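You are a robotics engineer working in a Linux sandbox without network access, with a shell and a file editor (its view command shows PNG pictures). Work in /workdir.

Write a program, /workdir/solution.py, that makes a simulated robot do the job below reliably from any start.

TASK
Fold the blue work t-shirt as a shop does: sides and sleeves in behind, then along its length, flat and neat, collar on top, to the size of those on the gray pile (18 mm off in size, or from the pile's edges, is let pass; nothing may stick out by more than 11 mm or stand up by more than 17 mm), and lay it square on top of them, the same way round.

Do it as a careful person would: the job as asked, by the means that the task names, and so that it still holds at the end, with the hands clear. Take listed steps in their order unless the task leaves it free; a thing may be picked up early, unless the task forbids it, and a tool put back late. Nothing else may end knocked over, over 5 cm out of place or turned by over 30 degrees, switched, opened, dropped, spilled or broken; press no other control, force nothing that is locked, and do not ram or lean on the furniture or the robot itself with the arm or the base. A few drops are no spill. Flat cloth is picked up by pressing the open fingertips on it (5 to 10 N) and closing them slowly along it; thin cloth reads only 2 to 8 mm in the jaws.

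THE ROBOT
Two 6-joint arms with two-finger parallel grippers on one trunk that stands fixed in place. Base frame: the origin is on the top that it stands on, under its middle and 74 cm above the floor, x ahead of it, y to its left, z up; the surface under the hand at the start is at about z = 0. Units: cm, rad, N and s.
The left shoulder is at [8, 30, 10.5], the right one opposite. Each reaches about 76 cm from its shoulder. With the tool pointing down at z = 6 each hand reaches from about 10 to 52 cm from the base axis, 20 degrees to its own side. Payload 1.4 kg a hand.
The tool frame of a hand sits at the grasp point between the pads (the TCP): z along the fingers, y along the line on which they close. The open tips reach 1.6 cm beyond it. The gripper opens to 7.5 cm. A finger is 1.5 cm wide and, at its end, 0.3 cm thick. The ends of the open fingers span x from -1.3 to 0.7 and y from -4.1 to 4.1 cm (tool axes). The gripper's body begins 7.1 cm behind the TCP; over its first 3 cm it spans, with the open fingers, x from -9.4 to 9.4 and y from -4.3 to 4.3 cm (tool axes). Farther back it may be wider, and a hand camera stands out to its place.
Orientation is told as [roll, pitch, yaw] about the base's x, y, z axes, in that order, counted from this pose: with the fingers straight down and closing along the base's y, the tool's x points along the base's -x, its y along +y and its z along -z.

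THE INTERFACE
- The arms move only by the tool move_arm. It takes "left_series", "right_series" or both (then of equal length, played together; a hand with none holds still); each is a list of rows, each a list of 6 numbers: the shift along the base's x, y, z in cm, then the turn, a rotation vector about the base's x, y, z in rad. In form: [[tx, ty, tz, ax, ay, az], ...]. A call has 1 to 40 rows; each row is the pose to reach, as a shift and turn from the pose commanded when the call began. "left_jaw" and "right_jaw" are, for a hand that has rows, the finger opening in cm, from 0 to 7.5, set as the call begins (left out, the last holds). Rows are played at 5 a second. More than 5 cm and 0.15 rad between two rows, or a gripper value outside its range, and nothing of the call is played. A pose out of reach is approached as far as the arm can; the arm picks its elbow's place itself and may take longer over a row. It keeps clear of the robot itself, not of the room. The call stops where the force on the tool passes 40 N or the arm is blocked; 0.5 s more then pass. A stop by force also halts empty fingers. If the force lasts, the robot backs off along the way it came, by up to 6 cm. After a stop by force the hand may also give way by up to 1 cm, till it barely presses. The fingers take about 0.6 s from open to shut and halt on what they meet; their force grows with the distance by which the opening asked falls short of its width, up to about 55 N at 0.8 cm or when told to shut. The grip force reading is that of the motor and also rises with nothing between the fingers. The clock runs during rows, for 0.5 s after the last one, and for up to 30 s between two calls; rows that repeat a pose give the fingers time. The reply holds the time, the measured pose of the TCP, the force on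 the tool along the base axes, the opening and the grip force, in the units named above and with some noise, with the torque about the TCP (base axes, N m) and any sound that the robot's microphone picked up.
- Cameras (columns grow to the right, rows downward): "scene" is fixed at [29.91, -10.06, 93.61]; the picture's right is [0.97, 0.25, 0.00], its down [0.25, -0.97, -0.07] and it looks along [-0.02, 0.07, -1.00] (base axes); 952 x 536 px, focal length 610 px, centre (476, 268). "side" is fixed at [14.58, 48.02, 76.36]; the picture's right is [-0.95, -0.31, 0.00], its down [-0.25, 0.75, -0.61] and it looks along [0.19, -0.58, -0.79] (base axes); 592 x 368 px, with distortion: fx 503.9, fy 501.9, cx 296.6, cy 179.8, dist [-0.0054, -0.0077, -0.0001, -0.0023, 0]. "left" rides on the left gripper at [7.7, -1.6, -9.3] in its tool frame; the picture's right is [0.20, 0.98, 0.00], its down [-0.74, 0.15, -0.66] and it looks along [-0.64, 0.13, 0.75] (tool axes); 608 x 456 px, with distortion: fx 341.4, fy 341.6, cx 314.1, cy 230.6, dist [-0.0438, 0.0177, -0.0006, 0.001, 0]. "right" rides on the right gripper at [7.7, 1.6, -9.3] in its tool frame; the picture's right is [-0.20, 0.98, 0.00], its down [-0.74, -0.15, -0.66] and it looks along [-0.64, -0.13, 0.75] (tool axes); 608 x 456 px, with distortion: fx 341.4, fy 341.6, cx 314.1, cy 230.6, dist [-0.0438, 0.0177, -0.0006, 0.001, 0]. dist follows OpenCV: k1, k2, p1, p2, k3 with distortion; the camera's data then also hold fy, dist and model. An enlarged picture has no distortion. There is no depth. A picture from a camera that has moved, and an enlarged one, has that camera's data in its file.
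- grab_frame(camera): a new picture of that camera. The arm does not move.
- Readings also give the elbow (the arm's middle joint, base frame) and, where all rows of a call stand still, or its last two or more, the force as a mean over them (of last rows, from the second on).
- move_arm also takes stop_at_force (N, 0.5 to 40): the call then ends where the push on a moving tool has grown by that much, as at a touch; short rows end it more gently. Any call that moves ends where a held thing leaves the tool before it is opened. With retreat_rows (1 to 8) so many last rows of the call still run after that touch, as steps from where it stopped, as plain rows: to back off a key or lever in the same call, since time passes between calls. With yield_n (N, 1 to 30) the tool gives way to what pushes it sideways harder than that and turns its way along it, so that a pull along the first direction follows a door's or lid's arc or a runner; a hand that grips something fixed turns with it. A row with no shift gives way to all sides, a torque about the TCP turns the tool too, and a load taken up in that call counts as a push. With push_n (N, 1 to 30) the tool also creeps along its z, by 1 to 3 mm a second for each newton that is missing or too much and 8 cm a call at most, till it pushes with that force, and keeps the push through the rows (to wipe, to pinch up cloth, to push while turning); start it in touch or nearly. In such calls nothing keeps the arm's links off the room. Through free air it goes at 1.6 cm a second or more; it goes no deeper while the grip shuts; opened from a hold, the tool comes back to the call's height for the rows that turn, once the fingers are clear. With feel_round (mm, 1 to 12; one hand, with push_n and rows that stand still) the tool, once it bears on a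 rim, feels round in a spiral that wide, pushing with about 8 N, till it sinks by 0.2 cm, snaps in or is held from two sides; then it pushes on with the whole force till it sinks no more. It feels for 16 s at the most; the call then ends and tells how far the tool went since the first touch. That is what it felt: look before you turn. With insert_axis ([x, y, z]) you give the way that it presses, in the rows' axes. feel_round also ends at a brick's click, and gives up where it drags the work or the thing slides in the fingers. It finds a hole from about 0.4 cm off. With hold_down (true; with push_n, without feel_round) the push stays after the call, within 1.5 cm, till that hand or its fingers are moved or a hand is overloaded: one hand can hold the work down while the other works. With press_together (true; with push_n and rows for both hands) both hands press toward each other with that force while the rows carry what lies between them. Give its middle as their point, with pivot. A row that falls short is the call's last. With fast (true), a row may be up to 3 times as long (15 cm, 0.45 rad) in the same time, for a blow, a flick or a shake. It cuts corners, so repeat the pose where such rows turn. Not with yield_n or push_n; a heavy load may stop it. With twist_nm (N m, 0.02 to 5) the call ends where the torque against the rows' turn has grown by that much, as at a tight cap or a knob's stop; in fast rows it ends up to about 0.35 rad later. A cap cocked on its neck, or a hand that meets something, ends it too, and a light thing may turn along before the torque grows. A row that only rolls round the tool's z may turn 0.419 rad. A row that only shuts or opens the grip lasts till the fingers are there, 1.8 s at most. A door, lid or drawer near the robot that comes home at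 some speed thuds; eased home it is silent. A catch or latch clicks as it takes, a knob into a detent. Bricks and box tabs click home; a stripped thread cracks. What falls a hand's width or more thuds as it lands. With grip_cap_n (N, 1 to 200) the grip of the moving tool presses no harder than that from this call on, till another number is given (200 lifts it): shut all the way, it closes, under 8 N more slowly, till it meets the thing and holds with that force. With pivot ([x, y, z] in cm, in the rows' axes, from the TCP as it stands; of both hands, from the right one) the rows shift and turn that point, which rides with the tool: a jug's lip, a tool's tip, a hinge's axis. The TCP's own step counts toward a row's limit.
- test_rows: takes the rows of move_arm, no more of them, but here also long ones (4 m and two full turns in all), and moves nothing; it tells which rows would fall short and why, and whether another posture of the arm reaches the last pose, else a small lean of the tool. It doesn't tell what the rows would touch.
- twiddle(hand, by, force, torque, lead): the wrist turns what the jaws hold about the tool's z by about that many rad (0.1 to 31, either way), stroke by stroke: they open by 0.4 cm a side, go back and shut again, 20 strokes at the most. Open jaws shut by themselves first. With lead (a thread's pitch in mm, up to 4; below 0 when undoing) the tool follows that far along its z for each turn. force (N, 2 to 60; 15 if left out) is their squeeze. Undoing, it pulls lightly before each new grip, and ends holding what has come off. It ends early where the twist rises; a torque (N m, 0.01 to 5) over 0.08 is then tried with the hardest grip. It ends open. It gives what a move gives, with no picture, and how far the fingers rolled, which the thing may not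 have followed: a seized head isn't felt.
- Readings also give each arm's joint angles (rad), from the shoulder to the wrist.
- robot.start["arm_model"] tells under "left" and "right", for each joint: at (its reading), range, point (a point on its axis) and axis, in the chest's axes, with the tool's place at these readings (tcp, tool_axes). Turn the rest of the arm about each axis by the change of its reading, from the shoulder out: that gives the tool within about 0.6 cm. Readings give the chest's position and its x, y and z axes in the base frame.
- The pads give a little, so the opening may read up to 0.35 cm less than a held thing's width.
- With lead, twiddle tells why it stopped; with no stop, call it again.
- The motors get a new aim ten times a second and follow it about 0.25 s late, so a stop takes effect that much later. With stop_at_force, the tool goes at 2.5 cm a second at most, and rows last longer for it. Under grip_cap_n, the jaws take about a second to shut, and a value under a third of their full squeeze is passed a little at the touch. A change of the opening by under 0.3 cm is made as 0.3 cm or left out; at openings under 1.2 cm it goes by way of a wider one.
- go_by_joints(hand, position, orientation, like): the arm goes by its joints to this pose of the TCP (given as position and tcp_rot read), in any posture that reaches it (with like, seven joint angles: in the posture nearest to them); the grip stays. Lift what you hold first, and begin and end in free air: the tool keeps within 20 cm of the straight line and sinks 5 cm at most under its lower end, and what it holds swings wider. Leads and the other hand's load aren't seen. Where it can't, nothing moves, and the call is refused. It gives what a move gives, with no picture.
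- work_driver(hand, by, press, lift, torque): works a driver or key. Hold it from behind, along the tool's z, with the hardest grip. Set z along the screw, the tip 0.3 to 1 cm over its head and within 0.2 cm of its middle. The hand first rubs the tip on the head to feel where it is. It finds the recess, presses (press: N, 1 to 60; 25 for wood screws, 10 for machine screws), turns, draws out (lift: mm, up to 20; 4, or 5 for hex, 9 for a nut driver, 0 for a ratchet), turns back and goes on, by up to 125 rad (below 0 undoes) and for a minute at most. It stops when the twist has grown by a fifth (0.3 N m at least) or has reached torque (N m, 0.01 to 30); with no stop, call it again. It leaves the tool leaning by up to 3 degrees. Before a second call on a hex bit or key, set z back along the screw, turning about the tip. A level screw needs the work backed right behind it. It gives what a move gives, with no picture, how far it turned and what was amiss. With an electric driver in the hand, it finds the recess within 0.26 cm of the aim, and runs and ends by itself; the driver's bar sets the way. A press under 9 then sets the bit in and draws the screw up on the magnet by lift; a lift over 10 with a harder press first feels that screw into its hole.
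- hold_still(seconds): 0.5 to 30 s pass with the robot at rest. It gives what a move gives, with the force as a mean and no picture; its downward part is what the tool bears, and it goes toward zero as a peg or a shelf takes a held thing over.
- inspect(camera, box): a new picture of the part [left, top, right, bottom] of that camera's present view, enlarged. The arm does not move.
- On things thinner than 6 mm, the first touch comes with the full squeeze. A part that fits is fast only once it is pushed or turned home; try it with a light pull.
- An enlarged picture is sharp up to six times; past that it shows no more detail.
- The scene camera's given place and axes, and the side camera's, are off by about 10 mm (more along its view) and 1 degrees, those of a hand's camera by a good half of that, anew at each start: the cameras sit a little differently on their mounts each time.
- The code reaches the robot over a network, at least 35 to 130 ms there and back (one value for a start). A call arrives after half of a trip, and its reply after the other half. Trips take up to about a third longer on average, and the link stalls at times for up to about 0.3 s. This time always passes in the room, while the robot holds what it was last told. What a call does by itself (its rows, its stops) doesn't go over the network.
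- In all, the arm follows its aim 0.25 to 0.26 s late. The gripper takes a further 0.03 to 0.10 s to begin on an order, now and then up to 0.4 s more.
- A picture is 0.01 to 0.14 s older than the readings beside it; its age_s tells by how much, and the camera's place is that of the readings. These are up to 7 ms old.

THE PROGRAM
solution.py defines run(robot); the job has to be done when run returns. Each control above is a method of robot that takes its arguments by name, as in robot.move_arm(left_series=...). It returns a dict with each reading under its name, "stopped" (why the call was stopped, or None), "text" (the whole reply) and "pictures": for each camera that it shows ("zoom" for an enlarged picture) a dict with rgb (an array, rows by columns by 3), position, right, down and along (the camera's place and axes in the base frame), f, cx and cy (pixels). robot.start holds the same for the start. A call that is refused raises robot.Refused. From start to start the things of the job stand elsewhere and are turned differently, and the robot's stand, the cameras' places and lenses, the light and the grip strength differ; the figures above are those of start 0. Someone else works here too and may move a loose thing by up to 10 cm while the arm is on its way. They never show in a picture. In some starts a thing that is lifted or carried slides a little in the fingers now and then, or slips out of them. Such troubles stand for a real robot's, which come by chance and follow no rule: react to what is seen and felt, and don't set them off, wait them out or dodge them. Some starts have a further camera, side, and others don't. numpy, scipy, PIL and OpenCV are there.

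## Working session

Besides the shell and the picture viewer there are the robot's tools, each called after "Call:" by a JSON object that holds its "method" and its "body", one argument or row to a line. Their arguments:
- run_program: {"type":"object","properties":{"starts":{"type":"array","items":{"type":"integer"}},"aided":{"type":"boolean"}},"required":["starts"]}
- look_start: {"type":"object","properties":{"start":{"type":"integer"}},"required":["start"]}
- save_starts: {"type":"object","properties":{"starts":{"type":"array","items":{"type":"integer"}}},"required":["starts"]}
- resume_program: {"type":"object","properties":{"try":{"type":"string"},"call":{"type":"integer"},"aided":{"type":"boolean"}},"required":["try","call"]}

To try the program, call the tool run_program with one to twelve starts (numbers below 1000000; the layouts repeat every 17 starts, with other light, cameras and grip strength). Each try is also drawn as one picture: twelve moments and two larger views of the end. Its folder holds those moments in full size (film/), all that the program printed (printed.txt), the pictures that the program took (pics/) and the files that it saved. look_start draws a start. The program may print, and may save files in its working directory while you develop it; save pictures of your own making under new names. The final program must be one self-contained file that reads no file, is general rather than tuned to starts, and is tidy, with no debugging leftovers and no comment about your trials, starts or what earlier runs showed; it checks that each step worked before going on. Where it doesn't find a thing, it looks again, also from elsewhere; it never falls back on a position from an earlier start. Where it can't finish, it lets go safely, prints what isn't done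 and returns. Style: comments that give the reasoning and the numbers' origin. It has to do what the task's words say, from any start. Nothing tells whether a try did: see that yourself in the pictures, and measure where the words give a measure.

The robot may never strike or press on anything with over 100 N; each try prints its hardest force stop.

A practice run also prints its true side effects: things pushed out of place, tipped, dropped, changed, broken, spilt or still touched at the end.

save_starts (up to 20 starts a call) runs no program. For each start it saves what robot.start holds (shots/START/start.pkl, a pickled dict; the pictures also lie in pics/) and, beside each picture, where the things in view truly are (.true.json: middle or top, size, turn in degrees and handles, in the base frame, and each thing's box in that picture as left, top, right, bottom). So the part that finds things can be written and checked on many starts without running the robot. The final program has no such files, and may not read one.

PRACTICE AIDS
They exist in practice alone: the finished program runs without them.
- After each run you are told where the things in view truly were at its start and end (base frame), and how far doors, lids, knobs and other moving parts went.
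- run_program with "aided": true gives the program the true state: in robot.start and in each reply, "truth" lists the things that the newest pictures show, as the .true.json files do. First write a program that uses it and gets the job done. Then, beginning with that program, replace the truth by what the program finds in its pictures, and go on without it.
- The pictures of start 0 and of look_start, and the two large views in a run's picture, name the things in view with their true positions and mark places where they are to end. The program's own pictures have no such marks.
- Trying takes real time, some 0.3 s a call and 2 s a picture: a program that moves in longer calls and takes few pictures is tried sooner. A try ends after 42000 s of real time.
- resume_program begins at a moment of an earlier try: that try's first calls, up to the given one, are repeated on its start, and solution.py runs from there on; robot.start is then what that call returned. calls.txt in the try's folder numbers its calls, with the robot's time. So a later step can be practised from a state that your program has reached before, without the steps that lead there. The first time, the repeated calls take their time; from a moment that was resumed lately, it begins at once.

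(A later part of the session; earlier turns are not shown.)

```bash
cd /workdir; cat src/3_vision.py
```

```text
# ---------------------------------------------------------------- the things
# Outlines are measured from pictures, in cm.  A shirt's heading runs from its collar to its hem,
# which on a folded one is from the collar to the fold.

# The spread shirt, from the back of its neck: collar point, shoulder, sleeve, armpit, hem.
HALF_SHIRT = np.array([[0, 0], [-0.15, 2.2], [-0.6, 4.3], [-1.65, 5.8], [-0.5, 6.85], [1.45, 12.1],
                       [3.45, 17.2], [9.55, 27.45], [10.55, 28.15], [20.25, 22.1], [18.65, 18.23],
                       [48.15, 18.23]])
SHIRT = np.vstack([HALF_SHIRT * [1, -1], HALF_SHIRT[:0:-1]])
SHIRT_Z = 0.3

# A gray folded shirt, from its middle; it fills 24.4 by 21.5 cm.
FOLDED = np.array([[10.9, -9.1], [11.6, -3.7], [11.8, 2.3], [11.3, 9.4], [9.3, 9.5], [5.3, 10.2],
                   [-8.2, 10.3], [-9.8, 9.3], [-10.5, 5.7], [-11.8, 4.3], [-11, 0], [-11.6, -2.7],
                   [-11.6, -9.3], [-9.2, -9.3], [-8.3, -10.6], [2.7, -9.9], [8.7, -9.2]])
HALF_SIZE = np.array([12.2, 10.75])
PILE_GEAR = np.array([5.7, -0.7])              # the yellow print on the upper shirt
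LOWER_SHIRT = np.array([-0.6, -0.4, rad(-3)])  # the lower shirt's pose in the upper one's axes
PILE_Z = 4.1


# ---------------------------------------------------------------- pictures

class View:
    """A picture, its camera, and what the robot itself hides in it."""

    def __init__(self, picture, balls, hand=None, tip=None, tool=None, opening=0.0):
        smooth = cv2.GaussianBlur(picture["rgb"].astype(np.float32), (0, 0), 1.0)
        red, green, blue = np.moveaxis(smooth, -1, 0)
        total = red + green + blue + 30    # shares ignore the exposure; 30 drowns the dark noise
        self.red, self.light = red, total
        self.blueness = (blue - red) / total    # 0.2 to 0.3 on the shirt, up to 0.13 on the post
        self.blue = self.blueness > 0.1
        self.yellow = (green - blue) / total > 0.17
        self.lens = np.array([[picture["f"], 0, picture["cx"]],
                              [0, picture.get("fy", picture["f"]), picture["cy"]], [0, 0, 1.0]])
        self.distortion = np.array(picture.get("dist", np.zeros(5)), float)
        self.place = np.array(picture["position"], float)
        self.turn = Rotation.from_matrix(np.array([picture[k] for k in ("right", "down", "along")]).T)
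        self.told = self.place, self.turn, tip, tool
        self.balls, self.hand, self.tip, self.tool, self.opening = balls, hand, tip, tool, opening

    def correct(self, mounts, slack):
        """Apply the mount's error (shift and turn; on a hand, in the tool's axes) and the wrist's."""
        place, turn, tip, tool = self.told
        frame, mount = (np.eye(3), mounts[2]) if self.hand is None else (tool, mounts[self.hand])
        self.place, self.turn = place + frame @ mount[:3], Rotation.from_rotvec(frame @ mount[3:]) * turn
        if self.hand is not None:
            wrist = Rotation.from_rotvec(slack_turn(self.hand, tip, tool, slack[self.hand]))
            self.tip, self.tool = tip + np.r_[slack[self.hand, 3:], 0], wrist.as_matrix() @ tool
            self.place, self.turn = self.tip + wrist.apply(self.place - tip), wrist * self.turn
        return self

    def sights(self, pixels):
        """Lines of sight through the pixels, in the camera's axes."""
        if len(pixels) == 0:
            return np.zeros((0, 3))
        flat = cv2.undistortPoints(np.asarray(pixels, float)[:, None], self.lens, self.distortion)
        return np.c_[flat[:, 0], np.ones(len(pixels))]

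    def on_level(self, sights, z):
        """Where the lines of sight cross height z, and the pixels per cm there."""
        rays = sights @ self.turn.as_matrix().T
        depth = (z - self.place[2]) / np.minimum(rays[:, 2], -0.01)
        return self.place[:2] + rays[:, :2] * depth[:, None], self.lens[0, 0] / depth

    def sights_to(self, points, z):
        seen = (np.c_[points, np.broadcast_to(z, len(points))] - self.place) @ self.turn.as_matrix()
        return seen / np.maximum(seen[:, 2:], 1e-3)

    def sample(self, image, points, z):
        """The image's values at base points (..., 2) at height z; NaN outside the picture."""
        sights = self.sights_to(points.reshape(-1, 2), z)
        sights = np.c_[np.clip(sights[:, :2], -1.5, 1.5), np.ones(len(sights))]
        pixels = cv2.projectPoints(sights, np.zeros(3), np.zeros(3), self.lens, self.distortion)[0]
        values = map_coordinates(image.astype(np.float32), pixels[:, 0, ::-1].T, order=1, cval=np.nan)
        return values.reshape(points.shape[:-1])

    def clear(self, sights, room=2):
        """Which lines of sight pass the robot by, with so many cm of room."""
        rays = sights @ self.turn.as_matrix().T
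        rays /= np.linalg.norm(rays, axis=1, keepdims=True)
        free = rays[:, 2] < -0.3
        for hand, balls in enumerate(self.balls):
            if hand == self.hand:
                # Its own fingers make a wedge in the tool's plane x = 0.7.
                eye, way = (self.place - self.tip) @ self.tool, rays @ self.tool
                hit = eye + way * ((0.7 - eye[0]) / np.minimum(way[:, :1], -1e-6))
                free &= (hit[:, 2] > 0.5) | (abs(abs(hit[:, 1]) - self.opening / 2) > 0.5 - hit[:, 2] / 3)
            else:
                miss = np.linalg.norm(np.cross(rays[:, None], balls - self.place), axis=-1)
                free &= (miss > RADII + room).all(1)
        return free

    def blue_edge(self):
        """Lines of sight to the blue cloth's edge, every third pixel, where nothing hides it."""
        mask = cv2.morphologyEx(self.blue.astype(np.uint8), cv2.MORPH_OPEN, np.ones((3, 3)))
        mask = cv2.morphologyEx(mask, cv2.MORPH_CLOSE, np.ones((7, 7)))
        contours = cv2.findContours(mask, cv2.RETR_EXTERNAL, cv2.CHAIN_APPROX_NONE)[0]
        found, steps = [np.zeros((0, 3))], np.arange(-5, 7.1, 0.5)
        for contour in contours:
            points = contour[:, 0].astype(float)
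            normals = unit(heading(np.roll(points, -4, 0) - np.roll(points, 4, 0)) + np.pi / 2)[::3]
            points = points[::3]

            def across(image, offsets):
                at = points[:, None] + normals[:, None] * offsets[:, None]
                return map_coordinates(image.astype(np.float32), [at[..., 1], at[..., 0]], order=1, cval=-1)

            if cv2.contourArea(contour) < 400 or np.percentile(across(self.blueness, steps[:1]), 70) < 0.16:
                continue
            # Colour is blurred more than brightness, so against the table the step in red is used.
            # A step more than 2.5 px out is the rim of a shadow.
            red = across(self.red, steps)
            shift = steps[np.diff(red).argmax(1)] + 0.25
            on_table = (red[:, -1] > 1.8 * red[:, 0] + 15) & (shift < 2.5)
            printed = (across(self.blue | self.yellow, np.arange(6, 20, 2)) > 0.5).sum(1) > 1
            sights = self.sights(points + normals * (shift * on_table)[:, None])
            unhidden = np.where(on_table, self.clear(sights, 0), self.clear(sights))
            found.append(sights[(red.min(1) >= 0) & ~printed & unhidden])
        return np.vstack(found)

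    def fingertips(self):
        """Line of sight to the hand's own shut fingertips, if they show against the cloth."""
        rows, columns = np.mgrid[-10:26, -20:21]
        wedge = (rows > 0) & (abs(columns) < 4.5 + 0.33 * rows)
        left, top = np.int32(self.lens[:2, 2] - [65, 95])    # they are some 45 px above the centre
        window = ~(self.blue | self.yellow)[top:top + 130, left:left + 130]
        fit = cv2.matchTemplate(window.astype(np.float32), wedge.astype(np.float32), cv2.TM_SQDIFF)
        misfit, _, (column, row), _ = cv2.minMaxLoc(fit)
        return self.sights([[left + column + 20, top + row + 10]] if misfit < 0.12 * wedge.size else [])

    def gears(self, z):
        """Middles of the yellow prints, taken to lie at height z, each with whether it is on blue."""
        mask = cv2.morphologyEx(self.yellow.astype(np.uint8), cv2.MORPH_OPEN, np.ones((3, 3)))
        for contour in cv2.findContours(mask, cv2.RETR_EXTERNAL, cv2.CHAIN_APPROX_NONE)[0]:
            rim = self.on_level(self.sights(contour[:, 0]), z)[0]
            middle, radius = cv2.minEnclosingCircle(rim.astype(np.float32))
            if 2.5 < radius < 5.5 and in_work_area(rim).all():    # the print is 7.8 cm across
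                around = self.sample(self.blue, middle + 5 * unit(np.arange(0, 6.3, 0.3)), z)
                yield np.array(middle), np.nansum(around) > 5


def in_work_area(points):
    """On the table before the robot; there are blue and yellow things elsewhere in the room."""
    return (points[:, 0] > 0) & (points[:, 0] < 72) & (abs(points[:, 1]) < 68)


def blue_outline(view, z):
    points = view.on_level(view.blue_edge(), z)[0]
    return points[in_work_area(points)]


def match(polygon, points, guess, widths=(4, 4, 2, 2, 1, 0.7, 0.7)):
    """The pose near guess that lays the polygon on the points, and the share that then fits."""
    change, left = robust_fit(lambda x: outside(polygon, to_own(guess + x, points)), [20, 20, 1], widths)
    return guess + change, np.mean(abs(left) < 1.5 * widths[-1])


def find_spread_shirt(view, polygon=SHIRT, enough=0.65):
    """The shirt's pose, tried from twelve headings, or None."""
    points = blue_outline(view, SHIRT_Z)
    if len(points) < 60:
        return None
    middle = (points.min(0) + points.max(0)) / 2
    tries = [match(polygon, points[::5], np.r_[middle - [23, polygon[:, 1].mean()] @ axes(a), a],
                   (8, 8, 4, 4, 2, 2, 1)) for a in rad(np.arange(-150, 181, 30))]
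    pose, share = match(polygon, points, max(tries, key=lambda t: t[1])[0])
    return np.r_[pose[:2], wrap(pose[2])] if share > enough else None


def calibrate(views, shirt):
    """Fit the shirt's pose, the cameras' mounts and the hands' slack to the shirt's known outline.

    The fingertips, which the hands' cameras see and the readings place, tie it all to the base.
    The spreads are the errors that the robot's description gives.  Returns pose, mounts (left,
    right, scene), slack and the share of the outline that fits.
    """
    edges = [view.blue_edge()[::2] for view in views]
    edges = [e[in_work_area(view.on_level(e, SHIRT_Z)[0])] for view, e in zip(views, edges)]
    tips = [(view, sight) for view in views if view.hand is not None for sight in view.fingertips()]

    def split(x):
        return shirt + x[:3], x[3:21].reshape(3, 6), x[21:].reshape(2, 5)

    def residuals(x):
        pose, mounts, slack = split(x)
        points, scales = zip(*[v.correct(mounts, slack).on_level(e, SHIRT_Z) for v, e in zip(views, edges)])
        found = [outside(SHIRT, to_own(pose, np.vstack(points))) * np.concatenate(scales)]
        for view, sight in tips:
            tip = view.tip + view.tool @ [0.4, 0, 0]    # the tips' corner on the camera's side
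            found.append(np.repeat(view.lens @ (view.sights_to([tip[:2]], tip[2])[0] - sight), 6))
        return np.concatenate(found)

    spread = ([3, 3, 0.04] + ([0.4] * 3 + [0.008] * 3) * 2 + [1, 1, 2] + [0.015] * 3
              + ([0.05] * 3 + [0.3] * 2) * 2)
    x, left = robust_fit(residuals, spread, (40, 40, 20, 15, 8, 8, 4, 4, 3, 3))
    return *split(x), np.mean(abs(left) < 4)


def pile_edges(view, upper, lower, reach):
    """Where the pile's rim shows against the table, looked for within reach of where it is expected.

    Returns rows of: on the upper shirt (0 or 1), the rim's point and normal in that shirt's own
    axes, and the point seen.  Each shirt is taken as its outline at two heights.
    """
    sides = np.roll(FOLDED, -1, 0) - FOLDED
    counts = np.ceil(np.linalg.norm(sides, axis=1) / 0.7).astype(int)
    rim = np.vstack([p + np.outer((np.arange(n) + 0.5) / n, s) for p, s, n in zip(FOLDED, sides, counts)])
    normals = np.repeat(unit(heading(sides) - np.pi / 2), counts, 0)
    levels = [(upper, 3.6), (upper, 2.7), (lower, 1.5), (lower, 0.5)]
    steps, found = np.arange(-reach, reach, 0.08), [np.zeros((0, 7))]
    for pose, z in levels:
        sights = view.sights_to(to_base(pose, rim), z)
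        outermost = view.clear(sights)
        for other, other_z in levels:
            outermost &= outside(FOLDED, to_own(other, view.on_level(sights, other_z)[0])) > -0.01
        if outermost.any():
            points, out = rim[outermost], normals[outermost]
            across = to_base(pose, points[:, None] + out[:, None] * steps[:, None])
            light = view.sample(view.light, across, z)
            rise = np.nan_to_num(light[:, 4:] - light[:, :-4]) / np.nan_to_num(light, nan=1).max(1, keepdims=True)
            rows, best = np.arange(len(points)), rise.argmax(1) + 2
            near = abs(steps - steps[best, None]) < 0.6
            gray = np.where(near, view.sample(view.blue, across, z), 0).sum(1) < 1
            keep = gray & (rise.max(1) > 0.12)
            found.append(np.c_[np.full(len(points), z > 2), points, out, across[rows, best]][keep])
    return np.vstack(found)


def fit_pile(views, guess, stacked=None, spread=(3, 3, 0.3), reaches=(3.0, 1.5)):
    """The upper gray shirt's pose, and how many cm of rim bear it out.

    stacked is its pose before cloth was drawn over it.  When it is nudged from there, the lower
    shirt goes along by a little over half.
    """
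    def lower(upper):
        above = upper if stacked is None else stacked + [0.65, 0.65, 0.5] * (upper - stacked)
        return np.r_[to_base(above, LOWER_SHIRT[:2]), above[2] + LOWER_SHIRT[2]]

    def residuals(x):
        own = np.where(seen[:, :1], to_own(guess + x, seen[:, 5:]), to_own(lower(guess + x), seen[:, 5:]))
        return ((own - seen[:, 1:3]) * seen[:, 3:5]).sum(1)

    pose, left = guess, np.zeros(0)
    for reach in reaches:
        seen = np.vstack([pile_edges(view, pose, lower(pose), reach) for view in views])
        change, left = robust_fit(residuals, spread, np.maximum(reach * np.array([0.6, 0.4, 0.25, 0.25]), 0.7))
        pose = guess + change
    return pose, 0.7 * np.sum(abs(left) < 0.45)


def best_pile(view, guesses, enough):
    """The pile's pose that most rim bears out, starting from the guesses; None if not enough does."""
    tries = [fit_pile([view], guess, spread=(1.5, 1.5, 0.2)) for guess in guesses]
    tries = [fit_pile([view], pose, reaches=(2.0, 1.5, 1.0)) for pose, _ in sorted(tries, key=lambda t: t[1])[-4:]]
    pose, support = max(tries, key=lambda t: t[1], default=(None, 0))
    return pose if support > enough else None


def find_pile(view):
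    """The pile's pose, from the print that is not on blue and the rim round it, or None."""
    return best_pile(view, [np.r_[gear - PILE_GEAR @ axes(a), a] for gear, on_blue in view.gears(PILE_Z)
                            if not on_blue for a in rad(np.arange(-160, 181, 20))], 30)


def pile_near(view, rough):
    """The pile's pose within about 3 cm of a rough one, or None; a side and a corner are enough."""
    return best_pile(view, rough + [[0, 0, 0], [2, 0, 0], [-2, 0, 0], [0, 2, 0], [0, -2, 0]], 15)


def side_line(points, side, start, end):
    """Line (slope, offset) through a side's points between start and end along the own x.

    Points within the line count for less: white lettering on an edge looks like a notch.
    """
    points = points[(points[:, 0] > start) & (points[:, 0] < end) & (points[:, 1] * side > 6)]
    if len(points) < 6 or np.ptp(points[:, 0]) < 0.3 * (end - start):
        return None
    line = np.polyfit(*points.T, 1)
    for _ in range(5):
        beyond = side * (points[:, 1] - np.polyval(line, points[:, 0]))
        line = np.polyfit(*points.T, 1, w=1 / (1 + np.maximum(beyond / 1.5, -beyond / 0.4) ** 2))
    return line


def square_up(points, pose, half_length):
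    """Lay a rectangle on an outline, starting from pose.

    Its heading is the mean of the two sides' and the front edge's.  Returns the pose, the lines of
    the left, right and front edges in its axes, and its half length; or None if an edge is missing.
    """
    for _ in range(4):
        own = to_own(pose, points)
        lines = [side_line(own, side, 4 - half_length, half_length - 1.5) for side in (1, -1)]
        lines.append(side_line(own[own[:, 0] > half_length - 4, ::-1], 1, -7.5, 7.5))
        back = own[(own[:, 0] < -6) & (abs(own[:, 1]) < 9), 0]
        if any(line is None for line in lines) or len(back) < 6:
            return None
        left, right, front = lines
        half_length = (front[1] - back.min()) / 2
        middle = [front[1] - half_length, (left[1] + right[1]) / 2]
        pose = np.r_[to_base(pose, middle), pose[2] + np.arctan((left[0] + right[0] - front[0]) / 3)]
    return pose, lines, half_length


def find_folded(view, z, near):
    """square_up() for the blue cloth, wherever it lies, heading within 45 degrees of near."""
    points = blue_outline(view, z)
    if len(points) < 40:
        return None
    angle = rad(cv2.minAreaRect(points.astype(np.float32))[2])
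    angle = near + wrap(4 * (angle - near)) / 4
    own = points @ axes(angle).T
    middle = (own.min(0) + own.max(0)) / 2 @ axes(angle)
    return square_up(points, np.r_[middle, angle], np.ptp(own[:, 0]) / 2)


def draped_outline(view, pile, middle, fingers=np.zeros(3)):
    """The outline of the folded shirt, which lies round middle: on the table, the pile or both.

    It is stiff enough to stand 1 cm out over the pile's edge.  Beyond that, and from the fingers
    that hold it up, it slopes down by about a half.  The camera sees its lowest layer on the near
    side and its highest on the far side; either way that is the height which puts the rim inmost.
    """
    sights = view.blue_edge()
    points = view.on_level(sights, PILE_Z)[0]
    for _ in range(4):
        under = np.clip(PILE_Z - 0.5 * (outside(FOLDED, to_own(pile, points)) - 1), 0, PILE_Z)
        under = np.maximum(under, fingers[2] - 0.5 * np.linalg.norm(points - fingers[:2], axis=1))
        low, high = (view.on_level(sights, under + layer)[0] for layer in (0.5, 1.9))
        points = np.where(distances(low, middle[None]) < distances(high, middle[None]), low, high)
    return points[in_work_area(points)]


def as_polygon(points):
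    """An outline round the origin as an anticlockwise polygon, with a corner every 6 degrees."""
    sectors = np.floor(heading(points) / rad(6))
    return np.array([np.median(points[sectors == sector], axis=0) for sector in np.unique(sectors)])
```

```bash
cd /workdir; cat dev/mk2.py dev/off.py dev/pk.py dev/fake2.py dev/crop.py dev/mont.py; cat /tmp/show.sh /tmp/t5.py
```

```text
import sys,json,glob,pickle,re,numpy as np
def mk(default,var={},res={}):
    V={};R={}
    for s,d in var.items():
        k=round(float(pickle.load(open(f'/workdir/shots/{s}/start.pkl','rb'))['pictures']['scene']['position'][0]),2); assert k not in V; V[k]=d
    for run,(code,d) in res.items():
        j=json.load(open(sorted(glob.glob(f'/workdir/runs/{run}/[gpd]0*_scene.json'))[0])); m=re.search(r'PILE \w+ \[([-\d.]+), ([-\d.]+), 3.\d\] ([-\d.]+)',open(f'/workdir/runs/{run}/log.txt').read())
        R[j['position'][0]]=dict(mounts=j['mounts'],slack=j['slack'],pile=[float(m[1]),float(m[2]),float(m[3])*np.pi/180],code=code,V=d)
    open('/workdir/solution.py','w').write(''.join(open(f).read() for f in sorted(glob.glob('/workdir/src/*.py')))+f'\nDEFAULT={default!r}\nVAR={V!r}\nRES={R!r}\n'+open('/workdir/dev/debug.py').read())
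    print(list(var),list(res))
# offline harness for the perception in src/
import sys,json,glob,os,time,re,pickle
exec(''.join(open(f).read() for f in sorted(glob.glob('/workdir/src/[123]_*.py'))))
np.set_printoptions(suppress=True,precision=2,linewidth=200)
def truth0(n): return sum([json.load(open(f))['things'] for f in sorted(glob.glob(f'/workdir/shots/{n}/pics/000_*.true.json'))],[])
def tblue(T): return [t for t in T if 'blue' in t['name']][0]
def tshirt(T):
    c=np.array(tblue(T)['own_corners'])[:,:2]; f=heading(c[0]-c[1])+np.pi/2; return np.r_[(c[0]+c[1])/2-48.15*unit(f),f]
def tpile(T):
    t=[t for t in T if 'gray' in t['name'] and t['centre'][2]>2]; return np.r_[t[0]['centre'][:2],rad(t[0]['yaw']-90)] if t else None
def mkview(p,o,cam):
    tips=[];tools=[];balls=[]
    for i,h in enumerate(HANDS):
        M=Rotation.from_euler('xyz',o[h+'_tcp_rot']); R=M.as_matrix()@DOWN; tip=np.array(o[h+'_position'])+TIP*R[:,2]; tips.append(tip); tools.append(R)
        balls.append(arm_shape(i,np.r_[tip,M.as_euler('ZXY')*[1,1,-1]],np.zeros(5))[1])
    if cam=='scene': v=View(p,balls)
    else: i=HANDS.index(cam); v=View(p,balls,i,tips[i],tools[i],o[cam+'_gripper_width'])
    v.truth=p.get('truth') or []; v.rgb=p['rgb']; v.tips=tips; return v
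def view(run,tag,cam,cal=None):
    f=f'/workdir/runs/{run}/{tag}_{cam}'
    if not os.path.exists(f+'.json'): return None
    p=json.load(open(f+'.json')); p['rgb']=cv2.imread(f+'.jpg')[...,::-1]; v=mkview(p,p['read'],cam)
    if cal is not None: v.correct(cal[1],cal[2])
    return v
def view0(n):
    o=pickle.load(open(f'/workdir/shots/{n}/start.pkl','rb')); return mkview(o['pictures']['scene'],o,'scene')
def diff(a,b): return None if a is None or b is None else np.r_[to_own(b,a[:2]),np.degrees(wrap(a[2]-b[2]))]
def pix(v,P,z):
    s=v.sights_to(np.asarray(P,float).reshape(-1,2),z); s=np.c_[np.clip(s[:,:2],-1.5,1.5),np.ones(len(s))]
    return cv2.projectPoints(s,np.zeros(3),np.zeros(3),v.lens,v.distortion)[0][:,0] if len(s) else np.zeros((0,2))
def canvas(v): return np.ascontiguousarray((255*(v.rgb[...,::-1]/255.)**.7).astype(np.uint8))
def dots(im,v,P,z,c,r=1):
    for q in pix(v,P,z): cv2.circle(im,(int(round(q[0])),int(round(q[1]))),r,c,-1)
def poly(im,v,P,z,c):
    P=np.asarray(P,float); P=np.vstack([np.linspace(a,b,6) for a,b in zip(P,np.roll(P,-1,0))]); cv2.polylines(im,[np.round(pix(v,P,z)*4).astype(np.int32)],True,c,1,cv2.LINE_AA,2)
def sheet(ims,cols,w,out='/tmp/m.png'):
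    ims=[cv2.resize(i,(w,int(i.shape[0]*w/i.shape[1])),interpolation=cv2.INTER_AREA) for i in ims]; h=max(i.shape[0] for i in ims); ims=[np.pad(i,((0,h-i.shape[0]),(0,0),(0,0))) for i in ims]
    while len(ims)%cols: ims.append(0*ims[0])
    cv2.imwrite(out,np.vstack([np.hstack(ims[i:i+cols]) for i in range(0,len(ims),cols)]))
def view2(d,tag,cam):
    f=f'{d}/{tag}_{cam}' if d.startswith('/') else f'/workdir/runs/{d}/{tag}_{cam}'
    if not os.path.exists(f+'.json'): return None
    p=json.load(open(f+'.json')); p['rgb']=cv2.imread(f+'.jpg')[...,::-1]; v=mkview(p,p['read'],'scene' if cam=='side' else cam); v.name=f.split('/')[-2][4:]+' '+tag
    return v if cam=='side' else v.correct(np.array(p['mounts']),np.array(p['slack']))
# pk.py RUN N... : package shape per stage, in the package's own frame
import re,sys,json,numpy as np
np.set_printoptions(suppress=True,precision=1,linewidth=200)
def unit(a): return np.array([np.cos(a),np.sin(a)])
def frame(a): return np.array([unit(a),unit(a+np.pi/2)])
def shape(t):
    C=np.array(t['corners'])[:,:2]; n=np.array(t['neck'][:2]); c=C.mean(0); f=np.arctan2(*(c-n)[::-1]); L=(C-c)@frame(f).T; M=np.sign(L)
    f+=np.arctan2((M[:,0]*L[:,1]-M[:,1]*L[:,0]).sum(),(M*L).sum()); F=frame(f); L=(C-n)@F.T; o=np.argsort(L[:,0]); sh=L[o[:2]]; fo=L[o[2:]]
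    return c,f,sh[np.argsort(-sh[:,1])],fo[np.argsort(-fo[:,1])],(np.array(t['own_corners'])[:,:2]-n)@F.T
if __name__=='__main__':
  for n in sys.argv[3:]:
    for l in open(f'/workdir/runs/{sys.argv[1]}_start{n}/log.txt'):
        m=re.match(r'  TRUTH (\w+) \d+ (.*)',l)
        if m and re.match(sys.argv[2],m[1]):
            t=json.loads(m[2]); c,f,sh,fo,O=shape(t)
            print(n,m[1],c,round(np.degrees(f)),'sh',*sh,'fold',*fo,'hem',O[1],O[0],'sl %.1f'%(O[3,1]-O[2,1]),'top',t['top_z'])
# dry run of solution.py: perfect arms, a made-up cloth, drawn pictures
import sys,pickle,json,os,copy,time,glob,numpy as np,cv2,importlib.util
from scipy.spatial.transform import Rotation as Rot
class Fake:
    class Refused(Exception): pass
    def __init__(s,n,m):
        s.m=m; s.start=pickle.load(open(f'/workdir/shots/{n}/start.pkl','rb')); s.o={k:copy.deepcopy(v) for k,v in s.start.items() if k!='pictures'}; s.o['text']=''; s.o['stopped']=None; s.start['pictures'].pop('side',None)
        T=sum([json.load(open(f))['things'] for f in sorted(glob.glob(f'/workdir/shots/{n}/pics/000_*.true.json'))],[])
        c=np.array([t for t in T if 'blue' in t['name']][0]['own_corners'])[:,:2]; f=m.heading(c[0]-c[1])+np.pi/2; s.pose=np.r_[(c[0]+c[1])/2-48.15*m.unit(f),f]
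        t=[t for t in T if 'gray' in t['name'] and t['centre'][2]>2][0]; s.pile=np.r_[t['centre'][:2],np.radians(t['yaw']-90)]; s.poly=m.SHIRT.copy(); s.stage=0
    def tip(s,h): R=Rot.from_euler('xyz',s.o[h+'_tcp_rot']).as_matrix()@s.m.DOWN; return np.array(s.o[h+'_position'])+1.7*R[:,2],R
    def move_arm(s,**a):
        o,m=s.o,s.m; was=o['left_gripper_width']; l0=s.tip('left')[0]; r0=s.tip('right')[0]
        for h in ('left','right'):
            r=np.vstack([np.zeros(6),a[h+'_series']]); n=len(r)-1; assert 0<n<=40; k=3 if a.get('fast') else 1
            assert np.linalg.norm(np.diff(r[:,:3],axis=0),axis=1).max()<5*k
            Q=Rot.from_rotvec(r[:,3:]); assert (Q[1:]*Q[:-1].inv()).magnitude().max()<.15*k
            o[h+'_position']=list(np.array(o[h+'_position'])+r[-1,:3]); o[h+'_tcp_rot']=list((Q[-1]*Rot.from_euler('xyz',o[h+'_tcp_rot'])).as_euler('xyz'))
            if h+'_jaw' in a: o[h+'_gripper_width']=max(a[h+'_jaw'],.7 if s.tip(h)[0][2]<4.5 else 0)
        l,r=s.tip('left')[0][:2],s.tip('right')[0][:2]; now=o['left_gripper_width']
        st=m.STAGE[0]; low=s.tip('left')[0][2]<1
        if now>7 and low and l0[2]<1 and n>3:
            f=s.pose[2]+(m.wrap(m.heading(l-r)-m.heading(l0[:2]-r0[:2])) if st=='c' else a['left_series'][-1][5]); s.pose=np.r_[l-m.to_own(s.pose,l0[:2])@m.axes(f),f]
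        if was!=.7 and now==.7: s.own=m.to_own(s.pose,[l,r]); s.gb=s.own[0]+[-1,.6]
        if was==.7 and now>1 and s.stage<3:
            f=m.wrap(m.heading(l-r)-m.heading(s.own[0]-s.own[1])); s.pose=np.r_[l-(s.own[0]-[2.5*(st=='g'),0])@m.axes(f),f]
            if st=='a': s.poly[:,1]=np.maximum(s.poly[:,1],-9.4)
            if st=='b': s.poly[:,1]=np.minimum(s.poly[:,1],9.4); s.stage=1
            if st=='g': s.poly[:,0]=np.minimum(s.poly[:,0],22.5); s.stage=3
        elif s.stage==3 and was==.7:
            R=np.vstack([np.zeros(6),a['left_series']])[:,:2]; f=s.pose[2]; dg=m.heading(s.gb-[10.4,0])
            for d in np.diff(R,axis=0):
                for _ in range(4): f+=d@m.unit(f+dg+np.pi/2)/17/4
            s.pose=np.r_[l-s.gb@m.axes(f),f]
        o['t']+=n*.2+.6; return dict(o)
    def grab_frame(s,camera):
        if camera=='side': raise s.Refused()
        m=s.m; s.o['t']+=.13; p=dict(s.start['pictures'][camera]); H,W=p['rgb'].shape[:2]; p.pop('dist',None); p['fy']=p['f']
        if camera!='scene':
            t,R=s.tip(camera); y=1 if camera=='right' else -1; p['position']=t+R@[7.7,1.6*y,-11]
            p['right'],p['down'],p['along']=(R@Rot.from_matrix(np.array([[-.2*y,.98,0],[-.74,-.15*y,-.66],[-.64,-.13*y,.75]]).T).as_matrix()).T
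        im=np.full((H,W,3),200,np.uint8); A=np.array([p['right'],p['down'],p['along']])
        def fill(P,z,c):
            P=np.vstack([np.linspace(a,b,12) for a,b in zip(P,np.roll(P,-1,0))]); Y=(np.c_[P,np.full(len(P),z)]-p['position'])@A.T; q=Y[:,:2]/np.maximum(Y[:,2:],1)*p['f']+[p['cx'],p['cy']]; cv2.fillPoly(im,[np.round(q*4).astype(np.int32)],c,8,2)
        ring=3.8*m.unit(np.arange(0,6.3,.5)); low=np.r_[m.to_base(s.pile,m.LOWER_SHIRT[:2]),s.pile[2]+m.LOWER_SHIRT[2]]
        for q,z in ((low,.5),(low,1.5),(s.pile,2.7),(s.pile,3.6)): fill(m.to_base(q,m.FOLDED),z,(90,90,90))
        fill(m.to_base(s.pile,m.PILE_GEAR+ring),4.1,(230,200,40)); z=5.3 if np.linalg.norm(m.to_base(s.pose,[10,0])-s.pile[:2])<9 else .3+.3*s.stage
        fill(m.to_base(s.pose,s.poly),z,(40,70,130)); fill(m.to_base(s.pose,ring+[16.3,0]),z,(230,200,40))
        if camera!='scene': x=317 if camera=='left' else 311; cv2.fillPoly(im,[np.array([[x-4,190],[x+4,190],[x+92,456],[x-92,456]])],(15,15,15))
        p['rgb']=im; return dict(s.o,pictures={camera:p})
for n in sys.argv[1:]:
    os.makedirs(f'/tmp/f{n}',exist_ok=True); os.chdir(f'/tmp/f{n}'); os.system('rm -f *'); open('log.txt','w')
    sp=importlib.util.spec_from_file_location('sol','/workdir/solution.py'); m=importlib.util.module_from_spec(sp); sp.loader.exec_module(m)
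    t=time.process_time(); f=Fake(n,m); m.run(f); print(n,'t',round(f.o['t']),'cpu',round(time.process_time()-t,1),*['\n    '+l.strip()[:150] for l in open('log.txt') if '!!' in l or l.startswith('MOVED')]+[l.strip() for l in open('log.txt') if l.startswith('JUDGE')][:1])
# crop.py out cols run:tag ...
exec(open('/workdir/dev/off.py').read())
def crop(run,tag,h=18,s=10):
    v=view2(run,tag,'scene')
    if v is None or not [t for t in v.truth if 'blue' in t['name']]: return np.zeros((2*h*s,2*h*s,3),np.uint8)
    t=tblue(v.truth); c=np.array(t['centre'][:2]); g=np.arange(-h,h,1/s); X,Y=np.meshgrid(-g,-g,indexing='ij'); P=np.stack([X+c[0],Y+c[1]],-1)
    q=pix(v,P.reshape(-1,2),t['centre'][2]).reshape(len(g),len(g),2).astype(np.float32); im=cv2.remap(canvas(v),q[...,0],q[...,1],cv2.INTER_CUBIC)
    cv2.putText(im,f'{run} {tag} {t["top_z"]}',(3,14),0,.5,(0,0,255),1); return im
if __name__=='__main__':
    sheet([crop(f'{r}_start{n}',t) for a in sys.argv[3:] for r,ns,ts in [a.split(':')] for n in ns.split(',') for t in ts.split(',')],int(sys.argv[2]),min(360,1800//int(sys.argv[2])),sys.argv[1])
import sys,glob
from PIL import Image, ImageDraw
# usage: mont.py out cols width files...
out,cols,w=sys.argv[1],int(sys.argv[2]),int(sys.argv[3]); fs=sys.argv[4:]
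ims=[Image.open(f).convert('RGB') for f in fs]
ims=[i.resize((w,int(i.height*w/i.width)),Image.LANCZOS) for i in ims]
rows=[ims[i:i+cols] for i in range(0,len(ims),cols)]
M=Image.new('RGB',(w*cols,sum(max(i.height for i in r) for r in rows)));y=0;k=0
for r in rows:
    for j,i in enumerate(r):
        ImageDraw.Draw(i).text((3,3),'/'.join(fs[k].split('/')[-2:])[4:-4],fill=(255,0,0));k+=1
        M.paste(i,(j*w,y))
    y+=max(i.height for i in r)
M.save(out)
cd /workdir; a=$(ls -d runs/*_start* | tail -1 | cut -c6-); date; echo $a
python3 dev/pk.py ${a%%_*} '[dez]0' ${a##*start}; grep -A1 -E '^\[[0-9]+\] . (carry|go<set_jaws<pinch)|!!|PILE' runs/$a/log.txt | cut -c1-130 | grep -E 'left|right|!!|PILE'
cd runs; python3 ../dev/mont.py /tmp/m1.png 5 360 $(ls $a/[de]0*_left.jpg | tail -5); t=$(ls $a/[de]0*_left.jpg | tail -5 | sed 's/.*\///; s/_.*//' | tr '\n' ',' | sed 's/,$//'); python3 ../dev/crop.py /tmp/m2.png 5 ${a%%_*}:${a##*start}:$t; python3 -c "
import cv2,numpy as np
cv2.imwrite('/tmp/m.png',np.vstack([cv2.imread('/tmp/m1.png'),cv2.imread('/tmp/m2.png')]))"
import sys; sys.argv=sys.argv[:1]; exec(open('/workdir/dev/fake2.py').read())
os.makedirs('/tmp/fx',exist_ok=True); os.chdir('/tmp/fx'); os.system('rm -f *')
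sp=importlib.util.spec_from_file_location('sol','/workdir/solution.py'); m=importlib.util.module_from_spec(sp); sp.loader.exec_module(m)
f=Fake(2,m); f.start['t']=5; f.pose=np.array([24.,-4,.25]); f.poly=np.clip(f.poly,[-9,-10],[22.5,10]); f.stage=3
for r in m.RES.values(): r['mounts']=np.zeros((3,6)); r['slack']=np.zeros((2,5))
for h,n in enumerate(m.HANDS):
    t,R=m.command(h,m.settle([m.PARKED[1]],[1,.3,.3],np.zeros((2,5)))[0][h],np.zeros(5)); f.start[n+'_position']=f.o[n+'_position']=list(t); f.start[n+'_tcp_rot']=f.o[n+'_tcp_rot']=list(Rot.from_matrix(R@m.DOWN).as_euler('xyz'))
m.run(f); print(''.join(l[:110].rstrip()+'\n' for l in open('log.txt').readlines()[1:]))
```

```bash
cd /workdir; bash /tmp/show.sh; grep TRUTH runs/023_start2/log.txt | tail -1; ls runs/023_start2 runs/023_start2/film; cat runs/023_start2/printed.txt | tail -20
```

```text
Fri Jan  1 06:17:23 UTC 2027
023_start2
2 d01 [35.7 -1.9] 14 sh [ 0.7 12.2] [  1.1 -10.2] fold [22.2 10.4] [21.9 -8.5] hem [1.2 5.6] [ 1.2 -3.1] sl 1.6 top 4.0
2 d02 [35.7 -1.9] 14 sh [ 0.7 12.2] [  1.1 -10.2] fold [22.2 10.4] [21.9 -8.5] hem [1.2 5.6] [ 1.2 -3.1] sl 1.6 top 4.0
2 d03 [32.  -2.7] 14 sh [3.6 6.6] [ 1.2 -9.1] fold [7.9 8.6] [ 7.8 -8.6] hem [ 8.8 -1.7] [ 2.5 -3.6] sl -1.2 top 31.1
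2 d04 [33.5 35. ] -7 sh [-0.5  7. ] [ 1.3 -8. ] fold [7.  5.1] [ 8.  -8.9] hem [6.6 2.3] [ 1.3 -2.3] sl 1.0 top 28.9
2 d05 [41.4 36.8] 4 sh [0.1 5.1] [ 0.1 -9.7] fold [16.4  6.7] [ 16.8 -11.7] hem [4.4 0.8] [ 0.6 -4.9] sl 1.8 top 16.7
2 d06 [48.6 37.5] 4 sh [0.5 8.5] [  0.6 -10.5] fold [21.5  8.3] [ 21.6 -10.5] hem [1.3 2.6] [-1.3 -3.7] sl 2.7 top 9.3
2 e01 [48.7 37.4] 4 sh [0.4 8.6] [  0.4 -10.8] fold [21.8  8.5] [ 21.6 -10.5] hem [1.2 2.8] [-1.4 -3.7] sl 2.8 top 9.3
2 e02 [48.7 37.2] 5 sh [0.3 9.4] [  0.3 -11.1] fold [21.9  8.8] [ 21.6 -10.2] hem [1.3 3.7] [-1.5 -3.7] sl 2.3 top 8.1
2 e03 [48.7 37.2] 5 sh [0.3 9.4] [  0.3 -11.1] fold [21.9  8.8] [ 21.6 -10.2] hem [1.3 3.7] [-1.5 -3.7] sl 2.3 top 8.1
2 z00 [48.7 37.2] 5 sh [0.3 9.4] [  0.3 -11.1] fold [21.9  8.8] [ 21.6 -10.2] hem [1.3 3.7] [-1.5 -3.7] sl 2.3 top 8.1
  PILE d01 [48.3, 37.5, 3.1] 7.0
  PILE d01 [47.1, 36.5, 1.0] 4.0
     left [44.61 -0.22  0.54] [-76.   0.   6.] err [-0.24 -0.18  1.27] F [-2.4, 2.4, 2.4] w 0.59
     left [32.03 -3.   28.29] [-79.  21.  23.] err [-0.16  0.02 -0.71] F [1.3, -3.2, 2.1] w 0.59
     left [34.02 35.64 26.87] [-82.  22.   3.] err [-0.39 -0.15 -0.13] F [0.2, 1.1, 2.4] w 0.59
     left [48.25 37.42 14.11] [-83.   5.   0.] err [-0.05 -0.08  0.11] F [-3.2, -0.6, -1.7] w 0.59
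     left [57.98 38.62  5.89] [-83.   7.   0.] err [-0.55 -0.14 -0.61] F [9.4, 0.5, 1.8] w 0.59
  TRUTH z00 37 {"centre": [48.8, 37.7, 5.5], "corners": [[60.1, 28.8, 5.9], [58.7, 47.8, 5.7], [37.1, 46.4, 6.3], [39.0, 26.0, 4.7]], "top_z": 8.1, "own_corners": [[36.5, 33.2, 4.7], [38.7, 40.8, 4.5], [41.6, 36.2, 5.6], [43.9, 38.7, 4.9]], "lies_open": 0.26, "neck": [37.7, 37.0, 5.3]}
runs/023_start2:
calls.txt
d01_scene.jpg
d01_scene.json
d02_scene.jpg
d02_scene.json
d03_left.jpg
d03_left.json
d03_scene.jpg
d03_scene.json
d04_left.jpg
d04_left.json
d04_scene.jpg
d04_scene.json
d05_left.jpg
d05_left.json
d05_scene.jpg
d05_scene.json
d06_left.jpg
d06_left.json
d06_scene.jpg
d06_scene.json
e01_left.jpg
e01_left.json
e01_scene.jpg
e01_scene.json
e01_side.jpg
e01_side.json
e02_left.jpg
e02_left.json
e02_scene.jpg
e02_scene.json
e03_left.jpg
e03_left.json
e03_scene.jpg
e03_scene.json
e03_side.jpg
e03_side.json
film
film.png
log.txt
pics
printed.txt
solution.py
z00_scene.jpg
z00_scene.json
z00_side.jpg
z00_side.json

runs/023_start2/film:
00_113s.png
01_114s.png
02_121s.png
03_130s.png
04_130s.png
05_137s.png
06_139s.png
07_149s.png
08_158s.png
09_158s.png
10_163s.png
11_164s.png
```

View /tmp/m.png

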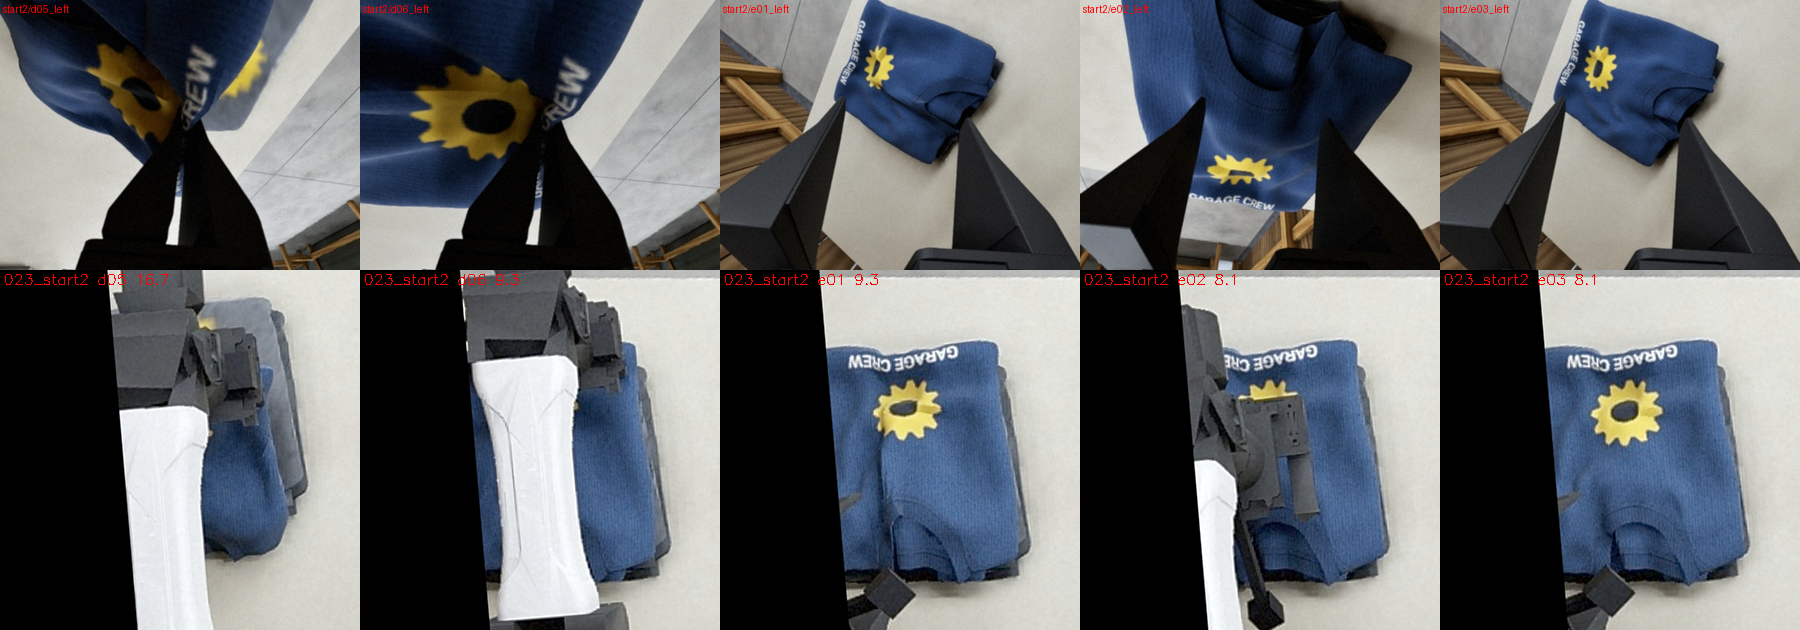

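```bash
cd /workdir; for r in 021 022 023; do echo $r; grep -E "TRUTH (d0[3-9]|e01)" runs/${r}_start2/log.txt | sed 's/"//g' | cut -c1-330; grep -A1 -E '^\[[0-9]+\] . carry' runs/${r}_start2/log.txt | grep left | cut -c1-100; done; ls runs/021_start2/film; python3 dev/mont.py /tmp/m.png 3 600 runs/023_start2/film/0[2-7]*.png
```

```text
021
  TRUTH d03 9 {centre: [32.2, -3.3, 15.0], corners: [[36.7, -9.8, 16.4], [31.8, 6.9, 22.1], [27.6, 2.3, 11.1], [30.3, -12.3, 6.2]], top_z: 27.4, own_corners: [[30.2, -6.0, 3.0], [35.5, -2.5, 2.8], [28.8, -4.1, 8.5], [34.5, -3.2, 10.3]], lies_open: 0.09, neck: [26.7, -3.9, 4.8]}
  TRUTH d04 12 {centre: [32.1, 35.5, 16.2], corners: [[37.8, 38.3, 6.8], [29.4, 43.7, 23.0], [29.0, 27.7, 5.9], [35.7, 26.7, 25.5]], top_z: 27.9, own_corners: [[30.0, 33.9, 3.7], [34.9, 38.0, 4.5], [29.4, 35.7, 9.4], [34.9, 36.7, 11.7]], lies_open: 0.09, neck: [28.0, 35.7, 5.6]}
  TRUTH d05 15 {centre: [41.6, 36.9, 8.3], corners: [[50.1, 28.0, 14.3], [48.1, 46.3, 13.9], [29.8, 42.2, 4.2], [34.1, 27.0, 1.4]], top_z: 16.7, own_corners: [[32.7, 33.8, 0.7], [34.5, 40.2, 2.4], [35.0, 35.9, 5.5], [39.7, 38.9, 5.7]], lies_open: 0.18, neck: [31.7, 36.9, 2.6]}
  TRUTH d06 18 {centre: [48.5, 37.8, 5.6], corners: [[59.6, 29.0, 6.9], [58.2, 47.5, 6.6], [37.3, 47.4, 6.4], [38.9, 26.7, 5.2]], top_z: 8.6, own_corners: [[36.0, 33.5, 4.7], [36.8, 41.6, 4.7], [41.3, 36.3, 6.7], [44.5, 39.7, 5.6]], lies_open: 0.25, neck: [37.0, 37.5, 6.7]}
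  TRUTH e01 24 {centre: [48.9, 37.8, 5.5], corners: [[60.3, 28.8, 6.0], [59.1, 47.7, 5.6], [37.7, 47.5, 5.5], [39.4, 26.4, 5.1]], top_z: 8.3, own_corners: [[36.5, 33.2, 4.9], [37.2, 41.7, 4.7], [41.7, 36.2, 6.6], [44.9, 39.7, 5.6]], lies_open: 0.27, neck: [37.5, 37.1, 6.6]}
     left [32.2  -2.99 24.33] [-78.  16.  18.] err [-0.01  0.01 -0.67] F [3.3, -5.6, 4.7] w 0.59
     left [33.11 35.54 25.75] [-83.  20.   3.] err [-0.3  -0.14 -0.25] F [1.9, 0.7, 2.8] w 0.59
     left [48.12 37.42 13.98] [-83.   4.   0.] err [-0.18 -0.08 -0.02] F [-5.2, -0.9, -3.2] w 0.59
     left [58.25 38.66  6.4 ] [-83.   8.   0.] err [-0.28 -0.1  -0.1 ] F [-8.1, -1.3, -2.3] w 0.59
022
  TRUTH d03 9 {centre: [37.9, -1.2, 8.3], corners: [[44.5, -8.6, 15.5], [40.4, 8.6, 17.1], [30.0, 8.8, 0.6], [32.9, -13.1, 0.9]], top_z: 19.4, own_corners: [[31.5, -7.1, 0.3], [31.4, 2.2, 0.5], [34.5, -2.9, 1.6], [38.9, -0.6, 3.5]], lies_open: 0.16, neck: [30.2, -3.3, 0.2]}
  TRUTH d04 12 {centre: [36.1, 35.8, 9.6], corners: [[44.4, 31.4, 16.0], [36.3, 46.7, 17.8], [26.5, 42.4, 0.5], [34.3, 23.9, 1.7]], top_z: 20.7, own_corners: [[32.9, 25.8, 0.7], [31.1, 36.0, 0.6], [34.6, 33.3, 3.1], [37.2, 35.7, 5.6]], lies_open: 0.14, neck: [32.4, 32.2, 0.2]}
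  TRUTH d05 15 {centre: [41.3, 37.5, 8.1], corners: [[50.6, 30.4, 14.5], [47.9, 48.2, 13.6], [32.4, 47.5, 0.5], [35.1, 24.5, 2.9]], top_z: 16.7, own_corners: [[33.4, 28.0, 1.0], [31.9, 38.6, 0.8], [35.6, 35.2, 4.4], [39.0, 37.0, 5.1]], lies_open: 0.21, neck: [33.9, 35.6, 0.7]}
  TRUTH d06 18 {centre: [48.8, 37.8, 5.6], corners: [[59.7, 29.3, 7.4], [58.2, 47.7, 7.1], [38.5, 49.3, 3.6], [39.3, 25.6, 5.4]], top_z: 8.8, own_corners: [[37.0, 30.5, 4.9], [37.0, 40.3, 4.9], [41.8, 36.5, 5.5], [45.2, 38.0, 4.6]], lies_open: 0.26, neck: [37.8, 36.8, 4.3]}
  TRUTH e01 24 {centre: [48.9, 37.8, 5.4], corners: [[60.0, 29.1, 6.5], [59.0, 48.0, 5.2], [38.5, 49.1, 3.0], [39.4, 25.6, 5.2]], top_z: 7.7, own_corners: [[37.1, 30.6, 4.8], [37.1, 40.3, 4.9], [41.9, 36.6, 5.4], [45.3, 38.0, 4.6]], lies_open: 0.27, neck: [37.8, 36.8, 4.4]}
     left [39.82 -1.24 16.48] [-78.  14.   9.] err [-0.16 -0.05 -0.52] F [1.7, -1.9, 0.3] w 0.59
     left [38.17 38.14 17.85] [-68.   5.   2.] err [ 0.04 -0.13 -0.15] F [2.6, -0.4, 1.3] w 0.59
     left [47.71 39.46 13.97] [-82.   4.   1.] err [-0.34 -0.02 -0.03] F [3.9, 1.2, 1.6] w 0.59
     left [58.01 38.74  6.35] [-83.   7.   0.] err [-0.52 -0.01 -0.15] F [-8.7, -0.9, -2.1] w 0.59
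023
  TRUTH d03 9 {centre: [32.3, -3.3, 18.6], corners: [[36.6, -9.8, 20.3], [32.5, 6.9, 25.7], [28.8, 3.9, 19.0], [30.3, -11.9, 9.7]], top_z: 31.1, own_corners: [[30.2, -6.3, 6.7], [35.9, -2.9, 6.4], [28.7, -3.9, 12.1], [34.4, -3.7, 14.1]], lies_open: 0.09, neck: [26.9, -3.4, 8.2]}
  TRUTH d04 12 {centre: [33.2, 35.7, 17.1], corners: [[37.3, 40.9, 7.2], [30.1, 43.7, 23.8], [30.0, 28.6, 6.6], [36.6, 26.9, 26.1]], top_z: 28.9, own_corners: [[30.7, 34.3, 4.6], [36.5, 38.2, 5.5], [30.8, 36.2, 10.4], [36.1, 36.6, 12.8]], lies_open: 0.09, neck: [29.7, 36.7, 6.4]}
  TRUTH d05 15 {centre: [42.6, 37.3, 8.3], corners: [[50.4, 28.1, 13.7], [48.8, 46.4, 14.1], [32.7, 43.8, 4.7], [33.6, 29.0, 1.5]], top_z: 16.7, own_corners: [[33.8, 33.8, 1.5], [37.2, 39.8, 4.4], [36.1, 36.4, 5.3], [41.7, 38.6, 5.3]], lies_open: 0.17, neck: [32.9, 38.7, 2.6]}
  TRUTH d06 18 {centre: [48.8, 37.8, 5.8], corners: [[59.8, 28.9, 6.7], [58.3, 47.6, 6.7], [37.4, 46.2, 6.2], [38.9, 27.3, 5.2]], top_z: 9.3, own_corners: [[36.5, 33.9, 4.6], [38.6, 40.4, 4.7], [41.8, 36.0, 7.3], [43.8, 38.9, 5.5]], lies_open: 0.25, neck: [37.5, 37.7, 6.7]}
  TRUTH e01 24 {centre: [48.8, 37.8, 5.6], corners: [[60.0, 28.8, 6.0], [58.7, 47.8, 5.7], [37.3, 46.2, 5.4], [38.8, 26.9, 5.1]], top_z: 9.3, own_corners: [[36.5, 33.8, 4.5], [38.6, 40.5, 4.6], [41.8, 35.9, 7.2], [43.8, 38.9, 5.5]], lies_open: 0.26, neck: [37.6, 37.6, 6.2]}
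     left [32.03 -3.   28.29] [-79.  21.  23.] err [-0.16  0.02 -0.71] F [1.3, -3.2, 2.1] w 0.59
     left [34.02 35.64 26.87] [-82.  22.   3.] err [-0.39 -0.15 -0.13] F [0.2, 1.1, 2.4] w 0.59
     left [48.25 37.42 14.11] [-83.   5.   0.] err [-0.05 -0.08  0.11] F [-3.2, -0.6, -1.7] w 0.59
     left [57.98 38.62  5.89] [-83.   7.   0.] err [-0.55 -0.14 -0.61] F [9.4, 0.5, 1.8] w 0.59
00_0s.png
01_19s.png
02_32s.png
03_53s.png
04_73s.png
05_88s.png
06_105s.png
07_114s.png
08_129s.png
09_136s.png
10_148s.png
11_148s.png
```

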